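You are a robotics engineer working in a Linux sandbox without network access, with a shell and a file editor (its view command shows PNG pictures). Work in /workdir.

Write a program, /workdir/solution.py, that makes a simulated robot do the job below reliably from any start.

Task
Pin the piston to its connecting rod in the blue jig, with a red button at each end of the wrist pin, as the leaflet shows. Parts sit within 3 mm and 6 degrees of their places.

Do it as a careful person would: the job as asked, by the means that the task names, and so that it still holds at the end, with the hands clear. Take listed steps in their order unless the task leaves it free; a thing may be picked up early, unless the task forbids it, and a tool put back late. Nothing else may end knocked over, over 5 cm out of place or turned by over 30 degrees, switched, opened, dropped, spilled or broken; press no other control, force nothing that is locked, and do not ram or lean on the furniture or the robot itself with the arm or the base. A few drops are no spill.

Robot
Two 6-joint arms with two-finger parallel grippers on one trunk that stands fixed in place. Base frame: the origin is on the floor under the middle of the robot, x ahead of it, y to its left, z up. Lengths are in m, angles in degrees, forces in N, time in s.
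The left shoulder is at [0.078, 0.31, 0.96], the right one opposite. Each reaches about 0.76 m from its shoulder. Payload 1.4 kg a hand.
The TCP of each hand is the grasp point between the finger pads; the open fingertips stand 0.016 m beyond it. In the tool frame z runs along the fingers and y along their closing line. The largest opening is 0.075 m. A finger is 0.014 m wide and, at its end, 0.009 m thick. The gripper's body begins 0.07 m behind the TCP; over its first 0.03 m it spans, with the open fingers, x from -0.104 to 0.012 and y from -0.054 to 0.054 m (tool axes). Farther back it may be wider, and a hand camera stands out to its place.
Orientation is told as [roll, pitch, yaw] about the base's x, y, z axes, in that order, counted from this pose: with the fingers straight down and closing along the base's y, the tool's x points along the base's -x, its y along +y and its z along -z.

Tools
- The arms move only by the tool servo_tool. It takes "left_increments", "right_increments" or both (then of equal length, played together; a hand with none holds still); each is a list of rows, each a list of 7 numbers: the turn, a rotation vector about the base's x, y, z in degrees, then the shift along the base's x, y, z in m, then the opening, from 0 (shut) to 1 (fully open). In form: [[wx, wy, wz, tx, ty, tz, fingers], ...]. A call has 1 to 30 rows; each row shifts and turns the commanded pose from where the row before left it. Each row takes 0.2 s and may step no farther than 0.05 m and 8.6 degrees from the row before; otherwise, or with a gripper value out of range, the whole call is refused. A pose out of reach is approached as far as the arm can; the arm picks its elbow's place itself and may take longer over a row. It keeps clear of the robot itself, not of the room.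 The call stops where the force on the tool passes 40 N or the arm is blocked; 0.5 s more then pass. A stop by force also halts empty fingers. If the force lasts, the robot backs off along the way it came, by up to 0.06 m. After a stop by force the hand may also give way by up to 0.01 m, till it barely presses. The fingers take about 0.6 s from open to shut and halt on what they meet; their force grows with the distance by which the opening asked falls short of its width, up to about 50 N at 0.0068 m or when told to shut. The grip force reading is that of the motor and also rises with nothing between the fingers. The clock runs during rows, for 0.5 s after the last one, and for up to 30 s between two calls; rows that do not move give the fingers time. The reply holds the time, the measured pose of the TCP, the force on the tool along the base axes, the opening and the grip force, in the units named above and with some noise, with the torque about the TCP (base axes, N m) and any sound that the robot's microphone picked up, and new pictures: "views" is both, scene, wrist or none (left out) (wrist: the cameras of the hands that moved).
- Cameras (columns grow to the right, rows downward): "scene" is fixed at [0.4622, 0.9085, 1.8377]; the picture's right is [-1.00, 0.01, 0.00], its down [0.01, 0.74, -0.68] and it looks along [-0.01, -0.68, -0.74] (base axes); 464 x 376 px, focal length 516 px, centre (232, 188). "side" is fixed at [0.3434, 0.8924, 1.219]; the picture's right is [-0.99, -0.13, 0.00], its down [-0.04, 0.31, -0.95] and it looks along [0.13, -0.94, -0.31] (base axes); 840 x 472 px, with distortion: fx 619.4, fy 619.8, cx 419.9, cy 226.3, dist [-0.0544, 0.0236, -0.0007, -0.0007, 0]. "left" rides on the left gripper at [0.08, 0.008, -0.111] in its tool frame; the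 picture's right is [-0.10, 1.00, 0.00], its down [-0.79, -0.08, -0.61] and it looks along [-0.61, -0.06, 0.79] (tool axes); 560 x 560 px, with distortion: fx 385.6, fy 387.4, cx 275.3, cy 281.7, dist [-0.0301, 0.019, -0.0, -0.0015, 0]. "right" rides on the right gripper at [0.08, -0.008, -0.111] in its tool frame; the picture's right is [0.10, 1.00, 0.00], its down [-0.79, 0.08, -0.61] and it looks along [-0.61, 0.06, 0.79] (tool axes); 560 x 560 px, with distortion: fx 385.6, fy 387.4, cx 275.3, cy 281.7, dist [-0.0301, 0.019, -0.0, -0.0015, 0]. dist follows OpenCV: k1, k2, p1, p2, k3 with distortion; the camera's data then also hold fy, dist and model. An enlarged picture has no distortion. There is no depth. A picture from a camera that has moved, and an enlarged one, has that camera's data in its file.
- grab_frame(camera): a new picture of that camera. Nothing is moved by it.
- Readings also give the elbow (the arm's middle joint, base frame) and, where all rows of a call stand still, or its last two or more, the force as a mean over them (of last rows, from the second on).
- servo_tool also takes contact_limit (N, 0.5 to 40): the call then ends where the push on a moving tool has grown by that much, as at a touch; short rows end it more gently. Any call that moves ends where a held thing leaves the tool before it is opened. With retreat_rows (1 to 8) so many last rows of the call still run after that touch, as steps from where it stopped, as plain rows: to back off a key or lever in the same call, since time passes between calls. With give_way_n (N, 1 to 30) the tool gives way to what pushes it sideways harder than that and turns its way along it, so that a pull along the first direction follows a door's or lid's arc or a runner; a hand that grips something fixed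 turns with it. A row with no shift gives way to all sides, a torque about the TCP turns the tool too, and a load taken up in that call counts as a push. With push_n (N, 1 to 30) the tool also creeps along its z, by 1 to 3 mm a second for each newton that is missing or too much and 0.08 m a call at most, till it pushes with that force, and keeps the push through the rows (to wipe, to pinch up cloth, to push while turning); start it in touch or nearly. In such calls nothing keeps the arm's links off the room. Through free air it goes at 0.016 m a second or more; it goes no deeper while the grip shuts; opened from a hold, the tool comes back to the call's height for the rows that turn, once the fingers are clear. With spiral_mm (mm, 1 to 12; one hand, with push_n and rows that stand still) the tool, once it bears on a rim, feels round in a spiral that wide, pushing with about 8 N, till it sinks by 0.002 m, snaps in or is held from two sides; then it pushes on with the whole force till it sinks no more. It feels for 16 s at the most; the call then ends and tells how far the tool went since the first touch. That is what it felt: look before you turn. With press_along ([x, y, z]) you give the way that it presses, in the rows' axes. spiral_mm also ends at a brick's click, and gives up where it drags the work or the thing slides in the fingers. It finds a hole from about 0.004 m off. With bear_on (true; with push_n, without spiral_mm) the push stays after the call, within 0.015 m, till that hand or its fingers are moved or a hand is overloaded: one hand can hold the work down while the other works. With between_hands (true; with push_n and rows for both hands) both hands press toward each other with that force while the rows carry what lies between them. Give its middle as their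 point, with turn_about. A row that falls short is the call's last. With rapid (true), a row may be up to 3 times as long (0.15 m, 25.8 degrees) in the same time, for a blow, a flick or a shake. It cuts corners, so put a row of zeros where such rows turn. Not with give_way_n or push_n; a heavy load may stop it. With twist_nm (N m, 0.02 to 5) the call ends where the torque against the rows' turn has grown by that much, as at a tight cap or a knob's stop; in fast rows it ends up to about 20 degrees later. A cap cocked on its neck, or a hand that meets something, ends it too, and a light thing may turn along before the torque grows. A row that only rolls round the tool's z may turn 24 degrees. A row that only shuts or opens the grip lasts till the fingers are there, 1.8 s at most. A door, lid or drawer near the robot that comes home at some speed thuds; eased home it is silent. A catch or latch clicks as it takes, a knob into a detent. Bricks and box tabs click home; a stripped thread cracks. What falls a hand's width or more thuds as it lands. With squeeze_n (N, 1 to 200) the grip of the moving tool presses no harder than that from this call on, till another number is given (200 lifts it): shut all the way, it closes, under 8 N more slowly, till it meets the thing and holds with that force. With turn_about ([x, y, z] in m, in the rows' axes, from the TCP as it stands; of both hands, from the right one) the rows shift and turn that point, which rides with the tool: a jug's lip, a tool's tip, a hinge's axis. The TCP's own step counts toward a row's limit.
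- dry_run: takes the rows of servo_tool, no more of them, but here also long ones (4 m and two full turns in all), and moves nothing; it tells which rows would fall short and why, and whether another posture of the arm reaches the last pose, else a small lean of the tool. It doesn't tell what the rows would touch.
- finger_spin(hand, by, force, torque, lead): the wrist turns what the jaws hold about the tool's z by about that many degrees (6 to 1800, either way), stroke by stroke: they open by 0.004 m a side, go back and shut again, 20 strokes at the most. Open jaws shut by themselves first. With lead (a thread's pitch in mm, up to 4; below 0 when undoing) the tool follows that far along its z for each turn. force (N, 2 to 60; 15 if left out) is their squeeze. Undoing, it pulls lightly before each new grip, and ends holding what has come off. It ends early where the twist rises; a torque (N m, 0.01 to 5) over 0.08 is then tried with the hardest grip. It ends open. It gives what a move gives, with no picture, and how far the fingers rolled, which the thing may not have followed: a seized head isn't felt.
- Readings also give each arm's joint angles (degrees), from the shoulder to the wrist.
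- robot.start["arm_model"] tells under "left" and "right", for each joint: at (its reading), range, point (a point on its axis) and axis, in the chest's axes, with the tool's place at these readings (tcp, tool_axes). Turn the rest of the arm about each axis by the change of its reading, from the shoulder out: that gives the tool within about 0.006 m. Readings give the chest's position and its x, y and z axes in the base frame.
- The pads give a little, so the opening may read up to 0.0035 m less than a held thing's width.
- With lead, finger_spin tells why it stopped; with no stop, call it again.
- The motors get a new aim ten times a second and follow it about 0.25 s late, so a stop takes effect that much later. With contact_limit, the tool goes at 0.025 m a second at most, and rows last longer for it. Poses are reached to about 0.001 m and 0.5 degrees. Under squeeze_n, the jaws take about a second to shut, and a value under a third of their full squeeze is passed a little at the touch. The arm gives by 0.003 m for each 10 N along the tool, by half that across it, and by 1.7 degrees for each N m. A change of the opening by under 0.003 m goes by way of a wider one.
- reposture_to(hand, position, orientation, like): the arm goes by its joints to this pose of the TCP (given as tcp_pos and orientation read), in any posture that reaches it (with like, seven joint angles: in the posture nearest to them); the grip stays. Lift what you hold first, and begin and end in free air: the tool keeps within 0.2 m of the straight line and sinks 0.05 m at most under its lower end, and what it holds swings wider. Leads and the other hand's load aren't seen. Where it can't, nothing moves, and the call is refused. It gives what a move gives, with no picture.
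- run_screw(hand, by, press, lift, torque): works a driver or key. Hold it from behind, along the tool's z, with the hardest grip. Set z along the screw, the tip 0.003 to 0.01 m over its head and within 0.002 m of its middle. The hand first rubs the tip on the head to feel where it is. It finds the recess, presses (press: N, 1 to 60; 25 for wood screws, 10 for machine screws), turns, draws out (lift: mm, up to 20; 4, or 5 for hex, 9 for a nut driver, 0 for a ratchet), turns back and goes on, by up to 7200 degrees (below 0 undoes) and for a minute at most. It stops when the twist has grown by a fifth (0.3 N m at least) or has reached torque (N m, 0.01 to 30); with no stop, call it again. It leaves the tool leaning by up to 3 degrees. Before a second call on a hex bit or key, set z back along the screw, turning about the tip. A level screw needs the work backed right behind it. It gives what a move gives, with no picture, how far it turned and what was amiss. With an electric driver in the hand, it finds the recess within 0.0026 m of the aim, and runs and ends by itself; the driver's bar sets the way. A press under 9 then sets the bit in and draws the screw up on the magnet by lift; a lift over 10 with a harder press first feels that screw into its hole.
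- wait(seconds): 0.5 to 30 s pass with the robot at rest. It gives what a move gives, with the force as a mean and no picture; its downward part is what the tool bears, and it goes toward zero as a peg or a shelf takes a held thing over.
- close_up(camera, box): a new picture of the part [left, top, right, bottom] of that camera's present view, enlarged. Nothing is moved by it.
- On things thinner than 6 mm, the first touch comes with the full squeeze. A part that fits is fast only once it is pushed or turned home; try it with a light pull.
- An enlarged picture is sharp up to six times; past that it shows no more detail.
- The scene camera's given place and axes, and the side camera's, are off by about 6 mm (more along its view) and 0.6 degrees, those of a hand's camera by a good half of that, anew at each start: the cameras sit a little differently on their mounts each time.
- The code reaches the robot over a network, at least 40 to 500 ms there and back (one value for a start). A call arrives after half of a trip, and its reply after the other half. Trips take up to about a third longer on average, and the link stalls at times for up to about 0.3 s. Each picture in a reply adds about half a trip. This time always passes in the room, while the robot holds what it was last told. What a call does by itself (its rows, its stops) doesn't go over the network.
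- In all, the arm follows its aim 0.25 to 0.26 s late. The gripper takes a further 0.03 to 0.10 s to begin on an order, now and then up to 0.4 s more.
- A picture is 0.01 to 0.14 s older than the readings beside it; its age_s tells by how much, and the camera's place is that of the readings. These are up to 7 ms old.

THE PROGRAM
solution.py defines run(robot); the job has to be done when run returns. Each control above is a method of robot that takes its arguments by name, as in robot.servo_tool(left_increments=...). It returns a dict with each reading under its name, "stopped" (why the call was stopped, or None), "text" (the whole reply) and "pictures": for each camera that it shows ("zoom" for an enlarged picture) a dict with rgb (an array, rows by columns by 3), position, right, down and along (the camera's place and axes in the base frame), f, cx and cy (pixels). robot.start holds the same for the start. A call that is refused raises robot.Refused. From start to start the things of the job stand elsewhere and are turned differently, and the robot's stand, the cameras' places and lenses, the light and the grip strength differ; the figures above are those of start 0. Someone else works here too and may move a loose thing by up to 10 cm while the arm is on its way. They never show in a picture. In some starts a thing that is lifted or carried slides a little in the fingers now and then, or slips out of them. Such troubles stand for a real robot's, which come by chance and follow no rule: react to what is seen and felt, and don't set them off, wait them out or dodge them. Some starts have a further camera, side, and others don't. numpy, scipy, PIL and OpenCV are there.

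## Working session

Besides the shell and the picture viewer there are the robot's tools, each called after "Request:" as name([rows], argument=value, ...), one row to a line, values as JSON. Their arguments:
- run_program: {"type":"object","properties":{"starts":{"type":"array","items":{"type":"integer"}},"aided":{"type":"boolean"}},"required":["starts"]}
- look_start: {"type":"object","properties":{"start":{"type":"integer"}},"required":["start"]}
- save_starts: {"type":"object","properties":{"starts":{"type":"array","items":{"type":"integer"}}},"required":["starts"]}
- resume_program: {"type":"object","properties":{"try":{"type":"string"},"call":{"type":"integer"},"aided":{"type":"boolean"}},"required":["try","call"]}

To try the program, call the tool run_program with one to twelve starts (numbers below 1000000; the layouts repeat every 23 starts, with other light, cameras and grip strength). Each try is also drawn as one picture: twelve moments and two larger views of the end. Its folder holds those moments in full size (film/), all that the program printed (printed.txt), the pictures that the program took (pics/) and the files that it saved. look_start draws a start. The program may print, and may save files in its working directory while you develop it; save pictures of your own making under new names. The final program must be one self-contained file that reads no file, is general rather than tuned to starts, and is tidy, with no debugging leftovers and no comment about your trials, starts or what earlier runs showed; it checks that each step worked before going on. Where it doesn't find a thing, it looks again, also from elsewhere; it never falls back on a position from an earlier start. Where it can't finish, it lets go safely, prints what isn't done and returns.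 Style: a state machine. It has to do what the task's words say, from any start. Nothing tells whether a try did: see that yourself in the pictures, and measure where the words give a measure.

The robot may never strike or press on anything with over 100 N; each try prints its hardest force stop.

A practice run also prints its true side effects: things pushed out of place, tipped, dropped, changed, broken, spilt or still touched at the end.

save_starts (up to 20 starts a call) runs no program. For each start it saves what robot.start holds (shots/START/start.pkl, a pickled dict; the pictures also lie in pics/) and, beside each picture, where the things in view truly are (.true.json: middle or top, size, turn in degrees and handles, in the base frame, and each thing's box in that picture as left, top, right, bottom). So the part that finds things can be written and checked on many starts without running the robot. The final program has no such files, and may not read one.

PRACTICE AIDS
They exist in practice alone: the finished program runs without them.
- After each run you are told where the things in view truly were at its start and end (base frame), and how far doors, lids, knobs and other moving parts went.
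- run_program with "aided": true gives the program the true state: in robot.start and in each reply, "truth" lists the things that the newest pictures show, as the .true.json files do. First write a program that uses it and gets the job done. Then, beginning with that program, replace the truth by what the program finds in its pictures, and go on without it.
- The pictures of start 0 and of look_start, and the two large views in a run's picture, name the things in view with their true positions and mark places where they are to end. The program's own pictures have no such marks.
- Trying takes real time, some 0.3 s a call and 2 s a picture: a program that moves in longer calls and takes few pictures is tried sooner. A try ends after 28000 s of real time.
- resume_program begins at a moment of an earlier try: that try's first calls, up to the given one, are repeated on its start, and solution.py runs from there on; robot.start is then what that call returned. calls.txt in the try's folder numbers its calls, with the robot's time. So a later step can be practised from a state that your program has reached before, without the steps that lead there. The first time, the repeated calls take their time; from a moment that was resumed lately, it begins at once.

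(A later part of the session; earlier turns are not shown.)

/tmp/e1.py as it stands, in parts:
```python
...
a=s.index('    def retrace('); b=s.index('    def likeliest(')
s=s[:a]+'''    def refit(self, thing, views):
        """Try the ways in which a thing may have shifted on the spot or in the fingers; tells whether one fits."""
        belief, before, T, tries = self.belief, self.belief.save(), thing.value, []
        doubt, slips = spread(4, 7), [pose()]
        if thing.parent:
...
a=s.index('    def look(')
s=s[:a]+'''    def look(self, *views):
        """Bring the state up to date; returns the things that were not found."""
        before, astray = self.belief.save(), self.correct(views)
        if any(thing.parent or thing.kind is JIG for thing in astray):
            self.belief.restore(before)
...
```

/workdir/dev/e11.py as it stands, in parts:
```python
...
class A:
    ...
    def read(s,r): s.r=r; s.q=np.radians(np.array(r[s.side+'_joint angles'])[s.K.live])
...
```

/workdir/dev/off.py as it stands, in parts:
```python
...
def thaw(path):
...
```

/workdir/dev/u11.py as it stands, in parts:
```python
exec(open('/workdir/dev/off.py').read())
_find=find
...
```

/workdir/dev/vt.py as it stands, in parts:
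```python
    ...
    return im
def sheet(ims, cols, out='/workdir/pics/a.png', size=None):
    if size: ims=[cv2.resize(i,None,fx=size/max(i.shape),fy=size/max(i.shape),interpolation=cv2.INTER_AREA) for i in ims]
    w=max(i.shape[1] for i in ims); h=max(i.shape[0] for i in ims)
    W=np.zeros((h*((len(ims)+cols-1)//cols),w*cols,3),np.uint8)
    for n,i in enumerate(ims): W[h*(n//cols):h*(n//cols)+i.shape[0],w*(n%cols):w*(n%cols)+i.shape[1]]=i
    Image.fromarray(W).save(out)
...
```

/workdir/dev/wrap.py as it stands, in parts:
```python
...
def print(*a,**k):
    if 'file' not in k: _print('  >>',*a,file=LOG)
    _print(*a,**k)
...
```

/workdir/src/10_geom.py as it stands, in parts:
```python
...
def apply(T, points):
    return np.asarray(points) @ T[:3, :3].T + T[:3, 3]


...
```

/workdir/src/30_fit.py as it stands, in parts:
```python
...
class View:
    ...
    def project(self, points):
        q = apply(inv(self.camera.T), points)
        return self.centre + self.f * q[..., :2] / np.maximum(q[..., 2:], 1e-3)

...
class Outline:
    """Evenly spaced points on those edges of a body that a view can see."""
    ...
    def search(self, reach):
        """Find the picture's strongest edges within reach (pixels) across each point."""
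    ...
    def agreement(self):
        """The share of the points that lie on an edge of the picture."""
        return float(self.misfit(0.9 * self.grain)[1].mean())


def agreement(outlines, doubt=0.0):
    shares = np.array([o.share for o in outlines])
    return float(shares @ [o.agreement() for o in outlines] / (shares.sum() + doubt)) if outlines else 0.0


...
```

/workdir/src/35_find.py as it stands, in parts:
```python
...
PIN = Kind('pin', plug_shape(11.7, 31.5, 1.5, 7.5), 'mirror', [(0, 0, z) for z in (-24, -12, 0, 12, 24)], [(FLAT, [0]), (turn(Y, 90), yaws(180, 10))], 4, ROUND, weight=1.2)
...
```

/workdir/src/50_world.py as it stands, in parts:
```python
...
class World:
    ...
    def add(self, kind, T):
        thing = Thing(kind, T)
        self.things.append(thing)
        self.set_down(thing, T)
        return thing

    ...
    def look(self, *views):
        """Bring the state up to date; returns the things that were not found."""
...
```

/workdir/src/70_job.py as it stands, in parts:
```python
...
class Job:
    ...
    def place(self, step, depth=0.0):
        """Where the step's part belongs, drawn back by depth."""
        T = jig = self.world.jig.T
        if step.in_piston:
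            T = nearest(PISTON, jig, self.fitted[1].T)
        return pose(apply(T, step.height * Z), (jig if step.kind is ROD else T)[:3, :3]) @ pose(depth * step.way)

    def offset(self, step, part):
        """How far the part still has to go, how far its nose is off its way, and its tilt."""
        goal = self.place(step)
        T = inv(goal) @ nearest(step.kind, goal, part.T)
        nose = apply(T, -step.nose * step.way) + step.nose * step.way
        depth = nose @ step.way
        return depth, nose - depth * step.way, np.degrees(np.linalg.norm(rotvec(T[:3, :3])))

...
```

```bash
cd /workdir; export OMP_NUM_THREADS=1; cat > dev/h1.py <<'E'
exec(open('/workdir/dev/off.py').read())
ims=[]
for p in sorted(glob.glob('/workdir/runs/04[46]*/lk_*.pkl')):
    try: job,views=thaw(p)
    except Exception as e: continue
    if len(job.fitted)!=3 or len(views)!=2 or job.part.kind is not PIN or not np.isfinite(views[0].zone[1]): continue
    W,st=job.world,job.step; d=job.offset(st,job.part)[0]
    if job.part.parent is None: tag='IN '; pin=job.part
    elif d>st.mouth+0.02:
        tag='OUT'; W.look(*views); pin=W.add(PIN,job.place(st))
    else: continue
    def sup(T):
        pin.value=T; os_=[o for o in (Outline(v,pin,W.things) for v in views) if len(o)>=8]
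        for o in os_: o.search(3*o.grain)
        return sum(o.share*(o.agreement()-0.5) for o in os_),agreement(os_),sum(o.share for o in os_)
    if tag=='IN ': W.look(*views)
    r=[(sup(job.place(st,x)),x) for x in np.arange(0,st.mouth,0.0015)]; b=max(r)
    print(p[-20:-4],tag,'best depth %.0f support %.2f agree %.2f share %.2f'%(b[1]*1e3,*b[0]),' at 0: %.2f %.2f %.2f'%r[0][0],flush=True)
    if len(ims)<16:
        for v in views:
            c=v.project(apply(job.place(st),[0,0,0.045])); h=0.025*v.f/np.linalg.norm(v.camera.p-job.place(st)[:3,3]); s=170/h
            im=cv2.warpAffine(v.rgb,np.array([[-s,0,170+s*c[0]],[0,-s,170+s*c[1]]]),(340,340)); cv2.putText(im,tag,(4,20),0,.6,(255,255,0),2); ims.append(im)
sheet(ims,4,'/workdir/pics/a.png')
E
timeout 560 python3 dev/h1.py
```

```text
Traceback (most recent call last):
  File "/workdir/dev/h1.py", line 23, in <module>
    sheet(ims,4,'/workdir/pics/a.png')
    ~~~~~^^^^^^^^^^^^^^^^^^^^^^^^^^^^^
  File "<string>", line 17, in sheet
ValueError: max() iterable argument is empty
```

```bash
cd /workdir; ls -la runs/046_start239/lk_* | head -60 | awk '{print $5,$9}' | sed 's#runs/046_start239/##' | tr '\n' ' '; echo; find runs -name 'lk_*.pkl' | wc -l; find runs -name 'sv_*.pkl' | wc -l;  find runs -name 'lk_*.pkl' -size +600k | cut -d/ -f2 | sort | uniq -c | tail -30
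```

```text
2260890 lk_173.pkl 2254898 lk_175.pkl 2264875 lk_179.pkl 2263219 lk_237.pkl 2255020 lk_240.pkl 2262257 lk_242.pkl 2253737 lk_244.pkl 2254648 lk_246.pkl 2255411 lk_272.pkl 2261348 lk_278.pkl 2267406 lk_281.pkl 2257396 lk_283.pkl 2253153 lk_285.pkl 2258822 lk_287.pkl 2255140 lk_289.pkl 2266899 lk_292.pkl 2255205 lk_312.pkl 2243850 lk_314.pkl 2258084 lk_320.pkl 2250333 lk_322.pkl 2246546 lk_324.pkl 2244780 lk_326.pkl 2244267 lk_329.pkl 2248487 lk_331.pkl 2258632 lk_334.pkl 2252294 lk_354.pkl 2245842 lk_356.pkl 2253736 lk_362.pkl 2249733 lk_364.pkl 2251827 lk_366.pkl 2243856 lk_368.pkl 2242865 lk_370.pkl 2243195 lk_372.pkl 2255774 lk_375.pkl 2252594 lk_395.pkl 2246561 lk_397.pkl 2250230 lk_403.pkl 2256403 lk_405.pkl 2246887 lk_407.pkl 2247926 lk_409.pkl 2242138 lk_412.pkl 2244681 lk_414.pkl 2250261 lk_460.pkl 2243944 lk_462.pkl 2244303 lk_464.pkl 2243892 lk_466.pkl 2242537 lk_468.pkl 2250760 lk_472.pkl 2249981 lk_475.pkl 2245630 lk_477.pkl 2256433 lk_486.pkl 2247060 lk_488.pkl 2263249 lk_490.pkl 2250939 lk_492.pkl 2251163 lk_495.pkl 
1513
23
     58 038_start203
     90 038_start204
     41 038_start205
     57 038_start206
     15 043_start191
     25 044_start207
     30 044_start208
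     27 044_start212
     31 044_start214
     18 044_start215
     19 044_start221
     18 044_start223
     21 044_start225
      9 044_start226
     33 044_start227
     22 044_start228
     17 044_start229
      2 045_start214
      5 046_start230
     30 046_start231
      4 046_start232
     10 046_start233
      5 046_start234
      7 046_start238
     55 046_start239
      8 046_start240
     22 046_start244
     27 046_start250
     11 046_start251
     16 046_start273
```

```bash
cd /workdir; export OMP_NUM_THREADS=1; find runs -name 'lk_*.pkl' | cut -d/ -f2 | sort | uniq -c | head -30 | awk '{printf "%s:%s ",$2,$1}'; sed -i "s#04\[46\]\*/lk#03[5-8]*/lk#" dev/h1.py; timeout 560 python3 dev/h1.py 2>&1 | tail -60
```

```text
025_start99:8 026_start99:35 030_start99:20 031_start99:56 034_start119:67 034_start124:38 034_start132:46 034_start137:48 036_start138:21 036_start140:26 036_start143:40 036_start144:20 036_start150:4 036_start154:24 038_start187:55 038_start188:21 038_start189:78 038_start191:26 038_start192:30 038_start195:39 038_start197:49 038_start200:29 038_start203:58 038_start204:90 038_start205:41 038_start206:57 043_start191:15 044_start207:25 044_start208:30 044_start212:27 Traceback (most recent call last):
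  File "/workdir/dev/h1.py", line 23, in <module>
    sheet(ims,4,'/workdir/pics/a.png')
    ~~~~~^^^^^^^^^^^^^^^^^^^^^^^^^^^^^
  File "<string>", line 17, in sheet
ValueError: max() iterable argument is empty
```

```bash
cd /workdir; export OMP_NUM_THREADS=1; cat > dev/h2.py <<'E'
exec(open('/workdir/dev/off.py').read())
import collections; C=collections.Counter()
for p in sorted(glob.glob('/workdir/runs/038_start20[46]/lk_*.pkl')):
    try: job,views=thaw(p)
    except Exception as e: C[repr(e)[:80]]+=1; continue
    C[len(job.fitted),len(views),np.isfinite(views[0].zone[1])]+=1
print(C)
E
timeout 200 python3 dev/h2.py; find runs -name 'lk_*.pkl' -printf '%s\n' | sort -n | tail -1;  find runs -name 'cp_*.pkl' -printf '%s\n' | sort -n | tail -1; du -sh runs
```

```text
Counter({"FileNotFoundError(2, 'No such file or directory')": 147})
2797714
2005248
9.7G	runs
```

```bash
cd /workdir; ls; ls src dev; wc -l src/*; cat dev/mk.sh
```

```text
__pycache__
dev
pics
runs
shots
solution.py
src
start0
dev:
a1.py
a2.py
base.py
big_100.pkl
big_101.pkl
big_102.pkl
big_103.pkl
big_92.pkl
big_93.pkl
big_94.pkl
big_95.pkl
big_96.pkl
big_97.pkl
big_98.pkl
big_99.pkl
cal_100.pkl
cal_101.pkl
cal_102.pkl
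cal_103.pkl
cal_92.pkl
cal_93.pkl
cal_94.pkl
cal_95.pkl
cal_96.pkl
cal_97.pkl
cal_98.pkl
cal_99.pkl
calib.pkl
det_92.pkl
det_93.pkl
det_94.pkl
dims.json
e1.py
e10.py
e11.py
e12.py
e2.py
e3.py
e4.py
e5.py
e6.py
e7.py
e8.py
e9.py
ed.py
fd.py
g1.py
g2.py
g3.py
g4.py
g5.py
g6.py
g7.py
g8.py
g9.py
h1.py
h2.py
hands.pkl
items_button.pkl
items_pin.pkl
jump.py
keep.pkl
kin.py
lg.sh
look.py
mk.sh
off.py
old_fit.py
opt.json
plot.py
pm.py
q1.py
s1.py
s2.py
s20.py
s21.py
s22.py
s23.py
s24.py
s25.py
sc1.py
sheet.py
src_037
src_038
src_045
src_046
start0_model.pkl
sv
t1.py
t10.py
t11.py
t12.py
t13.py
t14.py
t15.py
t16.py
t17.py
t18.py
t19.py
t2.py
t20.py
t21.py
t3.py
t4.py
t5.py
t6.py
t7.py
t8.py
t9.py
ticket.txt
tr.py
true_100.pkl
true_101.pkl
true_102.pkl
true_92.pkl
true_93.pkl
true_94.pkl
true_95.pkl
true_96.pkl
true_97.pkl
true_98.pkl
true_99.pkl
u1.py
u10.py
u11.py
u12.py
u13.py
u14.py
u15.py
u16.py
u17.py
u18.py
u19.py
u2.py
u3.py
u4.py
u5.py
u6.py
u7.py
u8.py
u9.py
v.py
vt.py
w1.py
w2.py
w3.py
w4.py
w5.py
w6.py
world_100.pkl
world_101.pkl
world_102.pkl
world_103.pkl
world_104.pkl
world_105.pkl
world_106.pkl
world_107.pkl
world_108.pkl
world_109.pkl
world_110.pkl
world_111.pkl
world_112.pkl
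world_113.pkl
world_114.pkl
world_92.pkl
world_93.pkl
world_94.pkl
world_95.pkl
world_96.pkl
world_97.pkl
world_98.pkl
world_99.pkl
wrap.py
x1.py
x2.py
x3.py
x4.py
x5.py
y1.py
y2.py
y3.py
z1.py
z2.py
z3.py

src:
10_geom.py
20_shapes.py
30_fit.py
35_find.py
40_kin.py
45_arm.py
50_world.py
60_plan.py
70_job.py
   219 src/10_geom.py
    94 src/20_shapes.py
   364 src/30_fit.py
   182 src/35_find.py
    80 src/40_kin.py
   189 src/45_arm.py
   333 src/50_world.py
   249 src/60_plan.py
   455 src/70_job.py
  2165 total
#!/bin/bash
# mk.sh 'json options'  -> dev build;  mk.sh final -> clean build
cd /workdir
if [ "$1" = final ]; then cat src/[0-9]*.py > solution.py; else (cat src/[0-9]*.py; echo; echo "OPTIONS=${1:-{\}}"; cat dev/wrap.py) > solution.py; fi
python3 -m py_compile solution.py && echo built $(wc -l < solution.py) $1
```

```bash
cd /workdir; cat src/70_job.py
```

```text
# ---------------------------------------------------------------- the job

class Step:
    """One picture of the leaflet. Lengths are in mm, from the part's final place back along its way in.

    The part's nose meets its hole at the depth mouth, shy of the jig's back stop, and the fingers open at the depth release."""

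    def __init__(self, text, kind, in_piston, height, way, nose, mouth, release, leeway, shy=0.0):
        self.text, self.kind, self.in_piston, self.way = text, kind, in_piston, way
        self.height, self.nose, self.mouth, self.release, self.shy = np.array([height, nose, mouth, release, shy]) * MM
        self.leeway = np.array(leeway) * MM


STEPS = [Step('the first button on the peg', BUTTON, False, 24, Z, 9, 8.9, 0, (5, 5, 2.2)),
         Step('the piston over that button', PISTON, False, 64.8, Z, 49.8, 18, 0, (5, 5, 3), 1.6),
         Step('the rod between the bosses', ROD, True, 0, X, 0, 36.4, 0, (2, 2, 3)),
         Step('the pin through piston and rod', PIN, True, -0.3, Z, 31.5, 81.6, 42, (5, 5, 21)),
         Step('the second button on the pin', BUTTON, True, 40.2, Z, 9, 18.6, 13.5, (5, 5, 2))]
ON_THE_EYE = 0.043  # the depth at which the pin is held up by a rod that is out of line
PATIENCE = 10  # setbacks that are borne in one step


class Job:
    """A state machine: each state is a method that returns the next one."""

    def __init__(self, robot):
        self.world = World(robot)
        self.planner = Planner(self.world)
        self.fitted, self.part, self.stuck_pin, self.arm = [], None, None, self.world.arms[0]
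        self.leg = self.taken_at = self.left_at = None
        self.shunned, self.lookouts, self.reviewed = [], [], False
        self.surveys = self.pushes = self.parkings = self.fumbles = 0
        self.setbacks = [0] * (len(STEPS) + 1)

    def run(self, state):
        while state:
            state = self.attempt(state)

    def attempt(self, state):
        try:
            return state()
        except (Setback, self.world.robot.Refused, np.linalg.LinAlgError) as trouble:
            print(f'Setback: {trouble}.')
            self.setbacks[len(self.fitted)] += 1
            if state == self.finish or max(self.setbacks) > PATIENCE + 2:
                return self.report
            return self.give_up if max(self.setbacks) >= PATIENCE else self.recover

    @property
    def step(self):
        return STEPS[len(self.fitted)]

    def place(self, step, depth=0.0):
        """Where the step's part belongs, drawn back by depth."""
        T = jig = self.world.jig.T
        if step.in_piston:
            T = nearest(PISTON, jig, self.fitted[1].T)
        return pose(apply(T, step.height * Z), (jig if step.kind is ROD else T)[:3, :3]) @ pose(depth * step.way)

    def offset(self, step, part):
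        """How far the part still has to go, how far its nose is off its way, and its tilt."""
        goal = self.place(step)
        T = inv(goal) @ nearest(step.kind, goal, part.T)
        nose = apply(T, -step.nose * step.way) + step.nose * step.way
        depth = nose @ step.way
        return depth, nose - depth * step.way, np.degrees(np.linalg.norm(rotvec(T[:3, :3])))

    def inserted(self):
        depth, aside, _ = self.offset(self.step, self.part)
        return depth < self.step.mouth + 0.003 and np.linalg.norm(aside) < (0.04 if self.part.kind is ROD else 0.01)

    def gauge(self, step, part, views):
        """How far a part that was let go in the bore still has to sink."""
        part.value = self.place(step)
        self.world.correct(views)
        self.world.likeliest(part, [self.place(step, depth) for depth in np.arange(0, step.mouth, 0.0015)], views)
        return self.offset(step, part)[0]

    def capped(self, views):
        """Whether a button fills the top of the bore."""
        points = apply(self.place(STEPS[-1]), ring(circle(0.007, 8), STEPS[-1].nose))
        return any(view.sample(view.colour('red'), view.project(points)).mean() > 0.6 for view in views)

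    def accept(self):
        self.part.fitted = True
        self.fitted.append(self.part)
        self.parkings, self.pushes, self.shunned, self.lookouts = 0, 0, [], []

    def route(self, part):
        step = self.step
        entry = self.place(step, step.mouth + 0.012)[:3, 3] - self.place(step, step.release)[:3, 3]
        return self.planner.route(part, self.place(step, step.release), entry, self.shunned)

    # ------------------------------------------------------------ moves and looks

    def take_stance(self, arm, spot):
        q = arm.solve(stance(arm, *spot))[0]
        if abs(arm.q - q).max() > 0.05:
            arm.follow(self.planner.way(arm, q)[0] if self.world.ground else [q], opening=FULL_OPENING)

    def go(self, arm, q, opening=None):
        """Take the arm to a joint position through free air, with the other arm out of the way."""
        other = self.world.other(arm)
        stations, lack = self.planner.way(arm, q)
        if lack > 0.004 and other.held is None:
            self.take_stance(other, REST)
            stations, lack = self.planner.way(arm, q)
        if lack > 0.025:
            raise Setback(f'the {arm.side} arm has no free way')
        arm.follow(stations, 30 if arm.held is None else 22, opening)

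    def go_to(self, arm, T, opening=None):
        q, margin = arm.solve(T)
        if margin < 0:
            raise Setback(f'the {arm.side} arm cannot reach its aim')
        self.go(arm, q, opening)

    def approach(self, T):
        """Bring the open fingers to T, and shun that grip if something is in their way."""
        arm = self.arm
        self.shunned.append((arm, T))
        arm.nudge(T)
        if arm.touching and arm.hand.p[2] > T[2, 3] + 0.007:
            raise Setback(f'the {arm.side} fingers have landed on something')
        self.shunned.pop()

    def see(self, *views):
        part, before = self.part, self.part.value
        self.world.doubt(part)
        if part in self.world.look(*views):
            raise Setback(f'the {part.kind.name} is not where it was expected')
        if part.parent and np.linalg.norm(gap(before, nearest(part.kind, before, part.value))[3:]) > np.radians(18):
            raise Setback(f'the {part.kind.name} has turned in the fingers')

    def post(self, arm, busy):
        """Aim a free hand's camera at the place where the part goes in, each time from a new side."""
        step = self.step
        depth, dip = (0.024, 58) if step.kind is ROD else (step.mouth - step.nose, 22)
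        points = apply(self.place(step, depth), np.vstack([ring(circle(0.014, 6), z) for z in (0.002, 0.012)]))
        lookout = self.planner.lookout(arm, points, busy, self.lookouts[-2:], dip)
        if lookout is not None:
            self.go(arm, lookout, FULL_OPENING)
            self.lookouts.append(arm.camera.p)

    def post_lookout(self, busy):
        """Have the other hand watch while the working arm goes through its busy positions."""
        self.post(self.world.other(self.arm), busy)
        self.see(*map(self.world.picture, self.world.arms))

    def close_ups(self):
        """Both hands' pictures of the place where the part goes in."""
        step = self.step
        focus, radius = (0.07, 0.13) if step.kind is ROD else (step.mouth - step.nose, 0.085)
        return [self.world.picture(arm, self.place(step, focus)[:3, 3], radius) for arm in self.world.arms]

    def watch(self):
        self.see(*self.close_ups())
        return self.offset(self.step, self.part)

    def aim(self, depth, shy=0.0):
        """The hand's pose that has the part on its way at this depth."""
        return nearest(self.part.kind, self.part.T, self.place(self.step, depth) @ pose(shy * X)) @ inv(self.part.value)

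    def advance(self, depth, force=0.0, shy=0.0):
        """Bring the part to a depth, and press it on with a force if it is held up there."""
        step, part = self.step, self.part
        way = self.place(step)[:3, :3] @ step.way
        self.arm.nudge(self.aim(depth, shy), -force * way, apply(inv(self.arm.hand.T), part.p - step.nose * way))
        return self.watch()

    def line_up(self, depth, tolerance):
        """Hold the part freely on its way at a depth."""
        step = self.step
        for _ in range(5):
            self.arm.nudge(self.aim(depth, step.shy))
            reached, aside, tilt = self.watch()
            if np.linalg.norm(aside - step.shy * X + (reached - depth) * (step.way == X)) < tolerance and tilt < 1.5:
                break

    def back_off(self, arm, distance=HOVER):
        joints, margins = arm.solve(np.array([backed(arm.hand.T, d * distance) for d in (0.4, 1)]))
        arm.follow(joints[margins > 0] if (margins > 0).any() else [arm.q], 12)

    def rest_part(self):
        """Leave the part's weight to what lies under it."""
        self.arm.bearing = False
        self.arm.set_fingers(0)

    def let_go(self):
        arm, part = self.arm, self.part
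        self.rest_part()
        T, self.left_at, self.reviewed = part.T, arm.hand.T, False
        arm.set_fingers(min(round(arm.width) + 12, FULL_OPENING))
        arm.held = None
        self.world.set_down(part, T, spread(2, 3))
        self.back_off(arm)

    # ------------------------------------------------------------ states

    def survey(self):
        """Look over the table with both hands' cameras."""
        world, views = self.world, []
        for arm in sorted(world.arms, key=lambda arm: arm is not self.arm):
            self.take_stance(arm, REST)
        for arm in world.arms:
            for spot in SURVEYS[self.surveys % len(SURVEYS)]:
                self.take_stance(arm, spot)
                views.append(world.snapshot(arm))
            self.take_stance(arm, REST)
        self.surveys += 1
        world.take_stock(views)
        complete = sum(thing.kind.weight > 0 for thing in world.things) == len(STEPS)
        return self.choose if complete or self.surveys > 1 else self.survey

    def choose(self):
        if len(self.fitted) == len(STEPS):
            return self.finish
        parts = [part for part in self.world.all(self.step.kind) if not part.fitted]
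        self.part = max(parts, key=lambda part: abs(part.T[2, 2]), default=None)
        if self.part is None:
            raise Setback(f'no {self.step.kind.name} was found')
        return self.fetch

    def fetch(self):
        world, part = self.world, self.part
        arm, grip, planned, _ = self.route(part)[0]
        self.arm = arm
        self.go_to(arm, backed(planned @ grip.T, HOVER), grip.opening)
        for distance in (0.018, 0, 0, 0, 0):
            self.see(world.picture(arm))
            seen = nearest(part.kind, planned, part.T)
            change, miss = gap(planned, seen), gap(arm.hand.T, seen @ grip.T)
            if np.linalg.norm(change[:3]) > 0.02 or np.linalg.norm(change[3:]) > 0.25:
                raise Setback(f'the {part.kind.name} has moved')
            if (abs(miss[:3] @ arm.hand.T[:3, :3]) < np.array([1.5, 2.5, 1.5]) * MM).all():
                break
            self.approach(backed(seen @ grip.T, distance))
        arm.set_fingers(0)
        if abs(arm.width + 1.5 - grip.width) > 5:
            self.shunned.append((arm, planned @ grip.T))
            arm.set_fingers(grip.opening)
            raise Setback(f'the fingers missed the {part.kind.name}')
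        self.taken_at, self.fumbles, self.pushes = arm.hand.T, 0, 0
        world.take(arm, part, seen, grip.T)
        if part.kind is ROD and self.inserted():
            self.post_lookout([arm.q])
            return self.coax if self.stuck_pin else self.centre
        arm.follow([arm.solve(moved(arm.hand.T, d * Z))[0] for d in (0.02, HOVER)], 10)
        return self.carry

    def carry(self):
        self.see(self.world.picture(self.arm))
        legs = self.route(self.part)
        self.leg = legs[0]
        return self.park if len(legs) > 1 else self.present

    def park(self):
        """Put the part down on the table so as to take it anew."""
        arm, part, T = self.arm, self.part, self.leg[3]
        self.go_to(arm, moved(T, HOVER * Z) @ inv(part.value))
        for height in (0.015, 0.002):
            self.see(self.world.picture(arm))
            arm.nudge(moved(nearest(part.kind, part.T, T), height * Z) @ inv(part.value))
        arm.bearing = False
        arm.press(-2 * Z)
        self.let_go()
        self.parkings += 1
        if self.parkings > 4:
            raise Setback(f'the {part.kind.name} has to be put down again and again')
        self.see(self.world.picture(arm))
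        return self.fetch

    def present(self):
        """Bring the part before its place, under the eye of the other arm."""
        arm, part, step = self.arm, self.part, self.step
        twin = inv(self.place(step, step.release)) @ self.leg[3]
        hands = [self.place(step, depth) @ twin @ inv(part.value) for depth in (step.mouth + 0.016, step.release)]
        hands.insert(0, moved(hands[0], 0.025 * Z))
        busy = list(arm.solve(np.array(hands))[0])
        self.go(arm, busy[0])
        self.post_lookout(busy)
        self.watch()
        self.line_up(step.mouth + 0.012, 3 * MM)
        return self.slide if step.kind is ROD else self.enter

    def enter(self):
        """Set the part's nose into its hole."""
        step = self.step
        for force in (1.5, 2, 3, 5):
            self.line_up(step.mouth + 0.005, 1.1 * MM)
            for shy in (step.shy, 0):
                depth, aside, _ = self.advance(step.mouth - 0.001, force, shy)
                sunk, off = step.mouth - depth, np.linalg.norm(aside)
                if sunk > 2.8 * MM and off < 2.2 * MM or force > 1.5 and sunk > 1.5 * MM and off < 1.2 * MM:
                    return self.lower
        raise Setback(f'the {step.kind.name} did not find its way in')

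    def lower(self):
        step, force = self.step, 0.0
        depth = self.offset(step, self.part)[0]
        while depth > step.release + (0.003 if step.release else 0.0015):
            last, aim = depth, max(depth - 0.016, step.release)
            depth = self.advance(aim, force + (aim == step.release))[0]
            force += 2 * (last - depth < 0.003)
            if force > 8:
                if step.release and depth < step.mouth - (step.mouth - step.release) / 3:
                    break
                raise Setback(f'the {step.kind.name} is stuck')
        self.let_go()
        return self.check

    def slide(self):
        """Bring the rod's eye between the bosses."""
        self.line_up(self.step.mouth + 0.005, 1.1 * MM)
        for depth in (0.026, 0.012):
            self.line_up(depth, 3 * MM)
        return self.centre

    def centre(self):
        """Lay the rod down with its eye in line with the piston's bore."""
        for _ in range(4):
            self.arm.bearing = True
            self.line_up(0, 1.1 * MM)
            self.rest_part()
            depth, aside, _ = self.watch()
            if np.hypot(depth, aside[1]) < 1.2 * MM:
                break
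        self.let_go()
        return self.check

    def coax(self):
        """Move the rod about under the pin that stands on it, till the pin drops through its eye."""
        for shift in np.vstack([(0, 0), circle(1.8, 6), circle(3.4, 9)]) * MM:
            self.arm.nudge(moved(self.aim(0), [*shift, 0]), 0 * Z)
            if self.gauge(STEPS[3], self.stuck_pin, self.close_ups()) < ON_THE_EYE - 0.008:
                break
        self.let_go()
        self.accept()
        self.part, self.stuck_pin = self.stuck_pin, None
        return self.check

    def check(self):
        step, part, views = self.step, self.part, self.close_ups()
        if step.release:
            self.gauge(step, part, views)
        self.world.doubt(part)
        lost = part in self.world.look(*views) and not step.release
        depth, aside, tilt = self.offset(step, part)
        leeway = step.leeway * (1 + 0.25 * self.setbacks[len(self.fitted)] * (step.kind is ROD))
        absent = step is STEPS[-1] and not self.capped(views)
        sits = not (lost or absent) and (abs(aside + depth * step.way) < leeway).all() and tilt < 5
        if not (sits or self.reviewed) and (self.pushes or absent or not step.release):
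            return self.review
        if part.kind is PIN and self.pushes > 1 and abs(depth - ON_THE_EYE) < 0.007:
            self.stuck_pin, part.fitted = part, True
            self.fitted.pop().fitted = False
            raise Setback('the pin stands on the rod')
        if absent:
            self.world.forget(part)
            raise Setback('no button shows at the top of the bore')
        if step.release and self.pushes < (3 if not sits else step is STEPS[-1]):
            return self.push
        if sits:
            self.accept()
            return self.choose
        if step is STEPS[-1]:
            return self.finish
        self.shunned.append((self.arm, self.left_at))
        raise Setback(f'the {part.kind.name} does not sit right')

    def review(self):
        """Look at a part that seems amiss from another side before doing anything about it."""
        self.reviewed = True
        self.post(self.arm, [self.world.other(self.arm).q])
        self.world.correct([self.world.picture(self.arm)])
        return self.check

    def push(self):
        """Press the part home with the shut fingertips."""
        arm, step, R = self.arm, self.step, self.left_at[:3, :3]
        tip = min(np.array([(6.5, 0, 16), (-9, 0, 16)]) * MM, key=lambda corner: R[2] @ corner)

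        def above(height):
            top = self.offset(step, self.part)[0] + step.nose
            return pose(self.place(step, top + height)[:3, 3] - R @ tip, R)

        if self.reviewed:
            self.go_to(arm, above(HOVER))
        self.pushes, self.reviewed = self.pushes + 1, False
        arm.set_fingers(0)
        for height in (0.015, 0.004):
            arm.nudge(above(height))
            self.world.correct(self.close_ups())
        arm.nudge(above(0), -3 * Z, tip)
        arm.press(-(3 + 3 * self.pushes) * Z, tip)
        arm.press((0, 0, 0))
        self.back_off(arm)
        arm.set_fingers(FULL_OPENING / 2)
        return self.check

    def recover(self):
        """Get the hand into free air and see where the work can go on."""
        arm, part = self.arm, self.part
        if arm.held:
            arm.set_fingers(0)
            if self.stuck_pin or arm.width < 4 and self.inserted():
                self.let_go()
                return self.choose if self.stuck_pin else self.check
            if arm.width < 4:
                arm.held, arm.bearing = None, False
                self.world.forget(part)
        if arm.held:
            arm.bearing, self.fumbles = True, self.fumbles + 1
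            if self.inserted():
                arm.nudge(self.aim(self.step.mouth + 0.012), 0 * Z)
            self.back_off(arm, 0.02)
            return self.carry if self.fumbles < 3 else self.put_back
        if self.world.ground and self.planner.clearance(arm.balls(arm.q)) < 0.025:
            self.back_off(arm, 0.035)
        if part in self.world.things and part.missing:
            self.world.forget(part)
        return self.choose if part in self.world.things else self.survey

    def put_back(self):
        """Return the part to where it was taken from, by touch."""
        arm = self.arm
        self.go_to(arm, moved(self.taken_at, HOVER * Z))
        arm.bearing = False
        arm.nudge(moved(self.taken_at, 0.01 * Z), -3 * Z)
        self.let_go()
        self.shunned.append((arm, self.taken_at))
        self.world.forget(self.part)
        return self.survey if max(self.setbacks) < PATIENCE else self.finish

    def give_up(self):
        if self.arm.held and (self.arm.width < 4 or self.inserted()):
            self.let_go()
        return self.put_back if self.arm.held else self.finish

    def finish(self):
        """Take both hands clear of the work."""
        for arm in sorted(self.world.arms, key=lambda arm: arm is not self.arm):
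            self.take_stance(arm, REST)
        return self.report

    def report(self):
        left = [step.text for step in STEPS[len(self.fitted):]]
        print('Not done: ' + '; '.join(left) + '.' if left else 'The piston is pinned to its rod, with a button at each end.')


def run(robot):
    job = Job(robot)
    job.run(job.survey)
```

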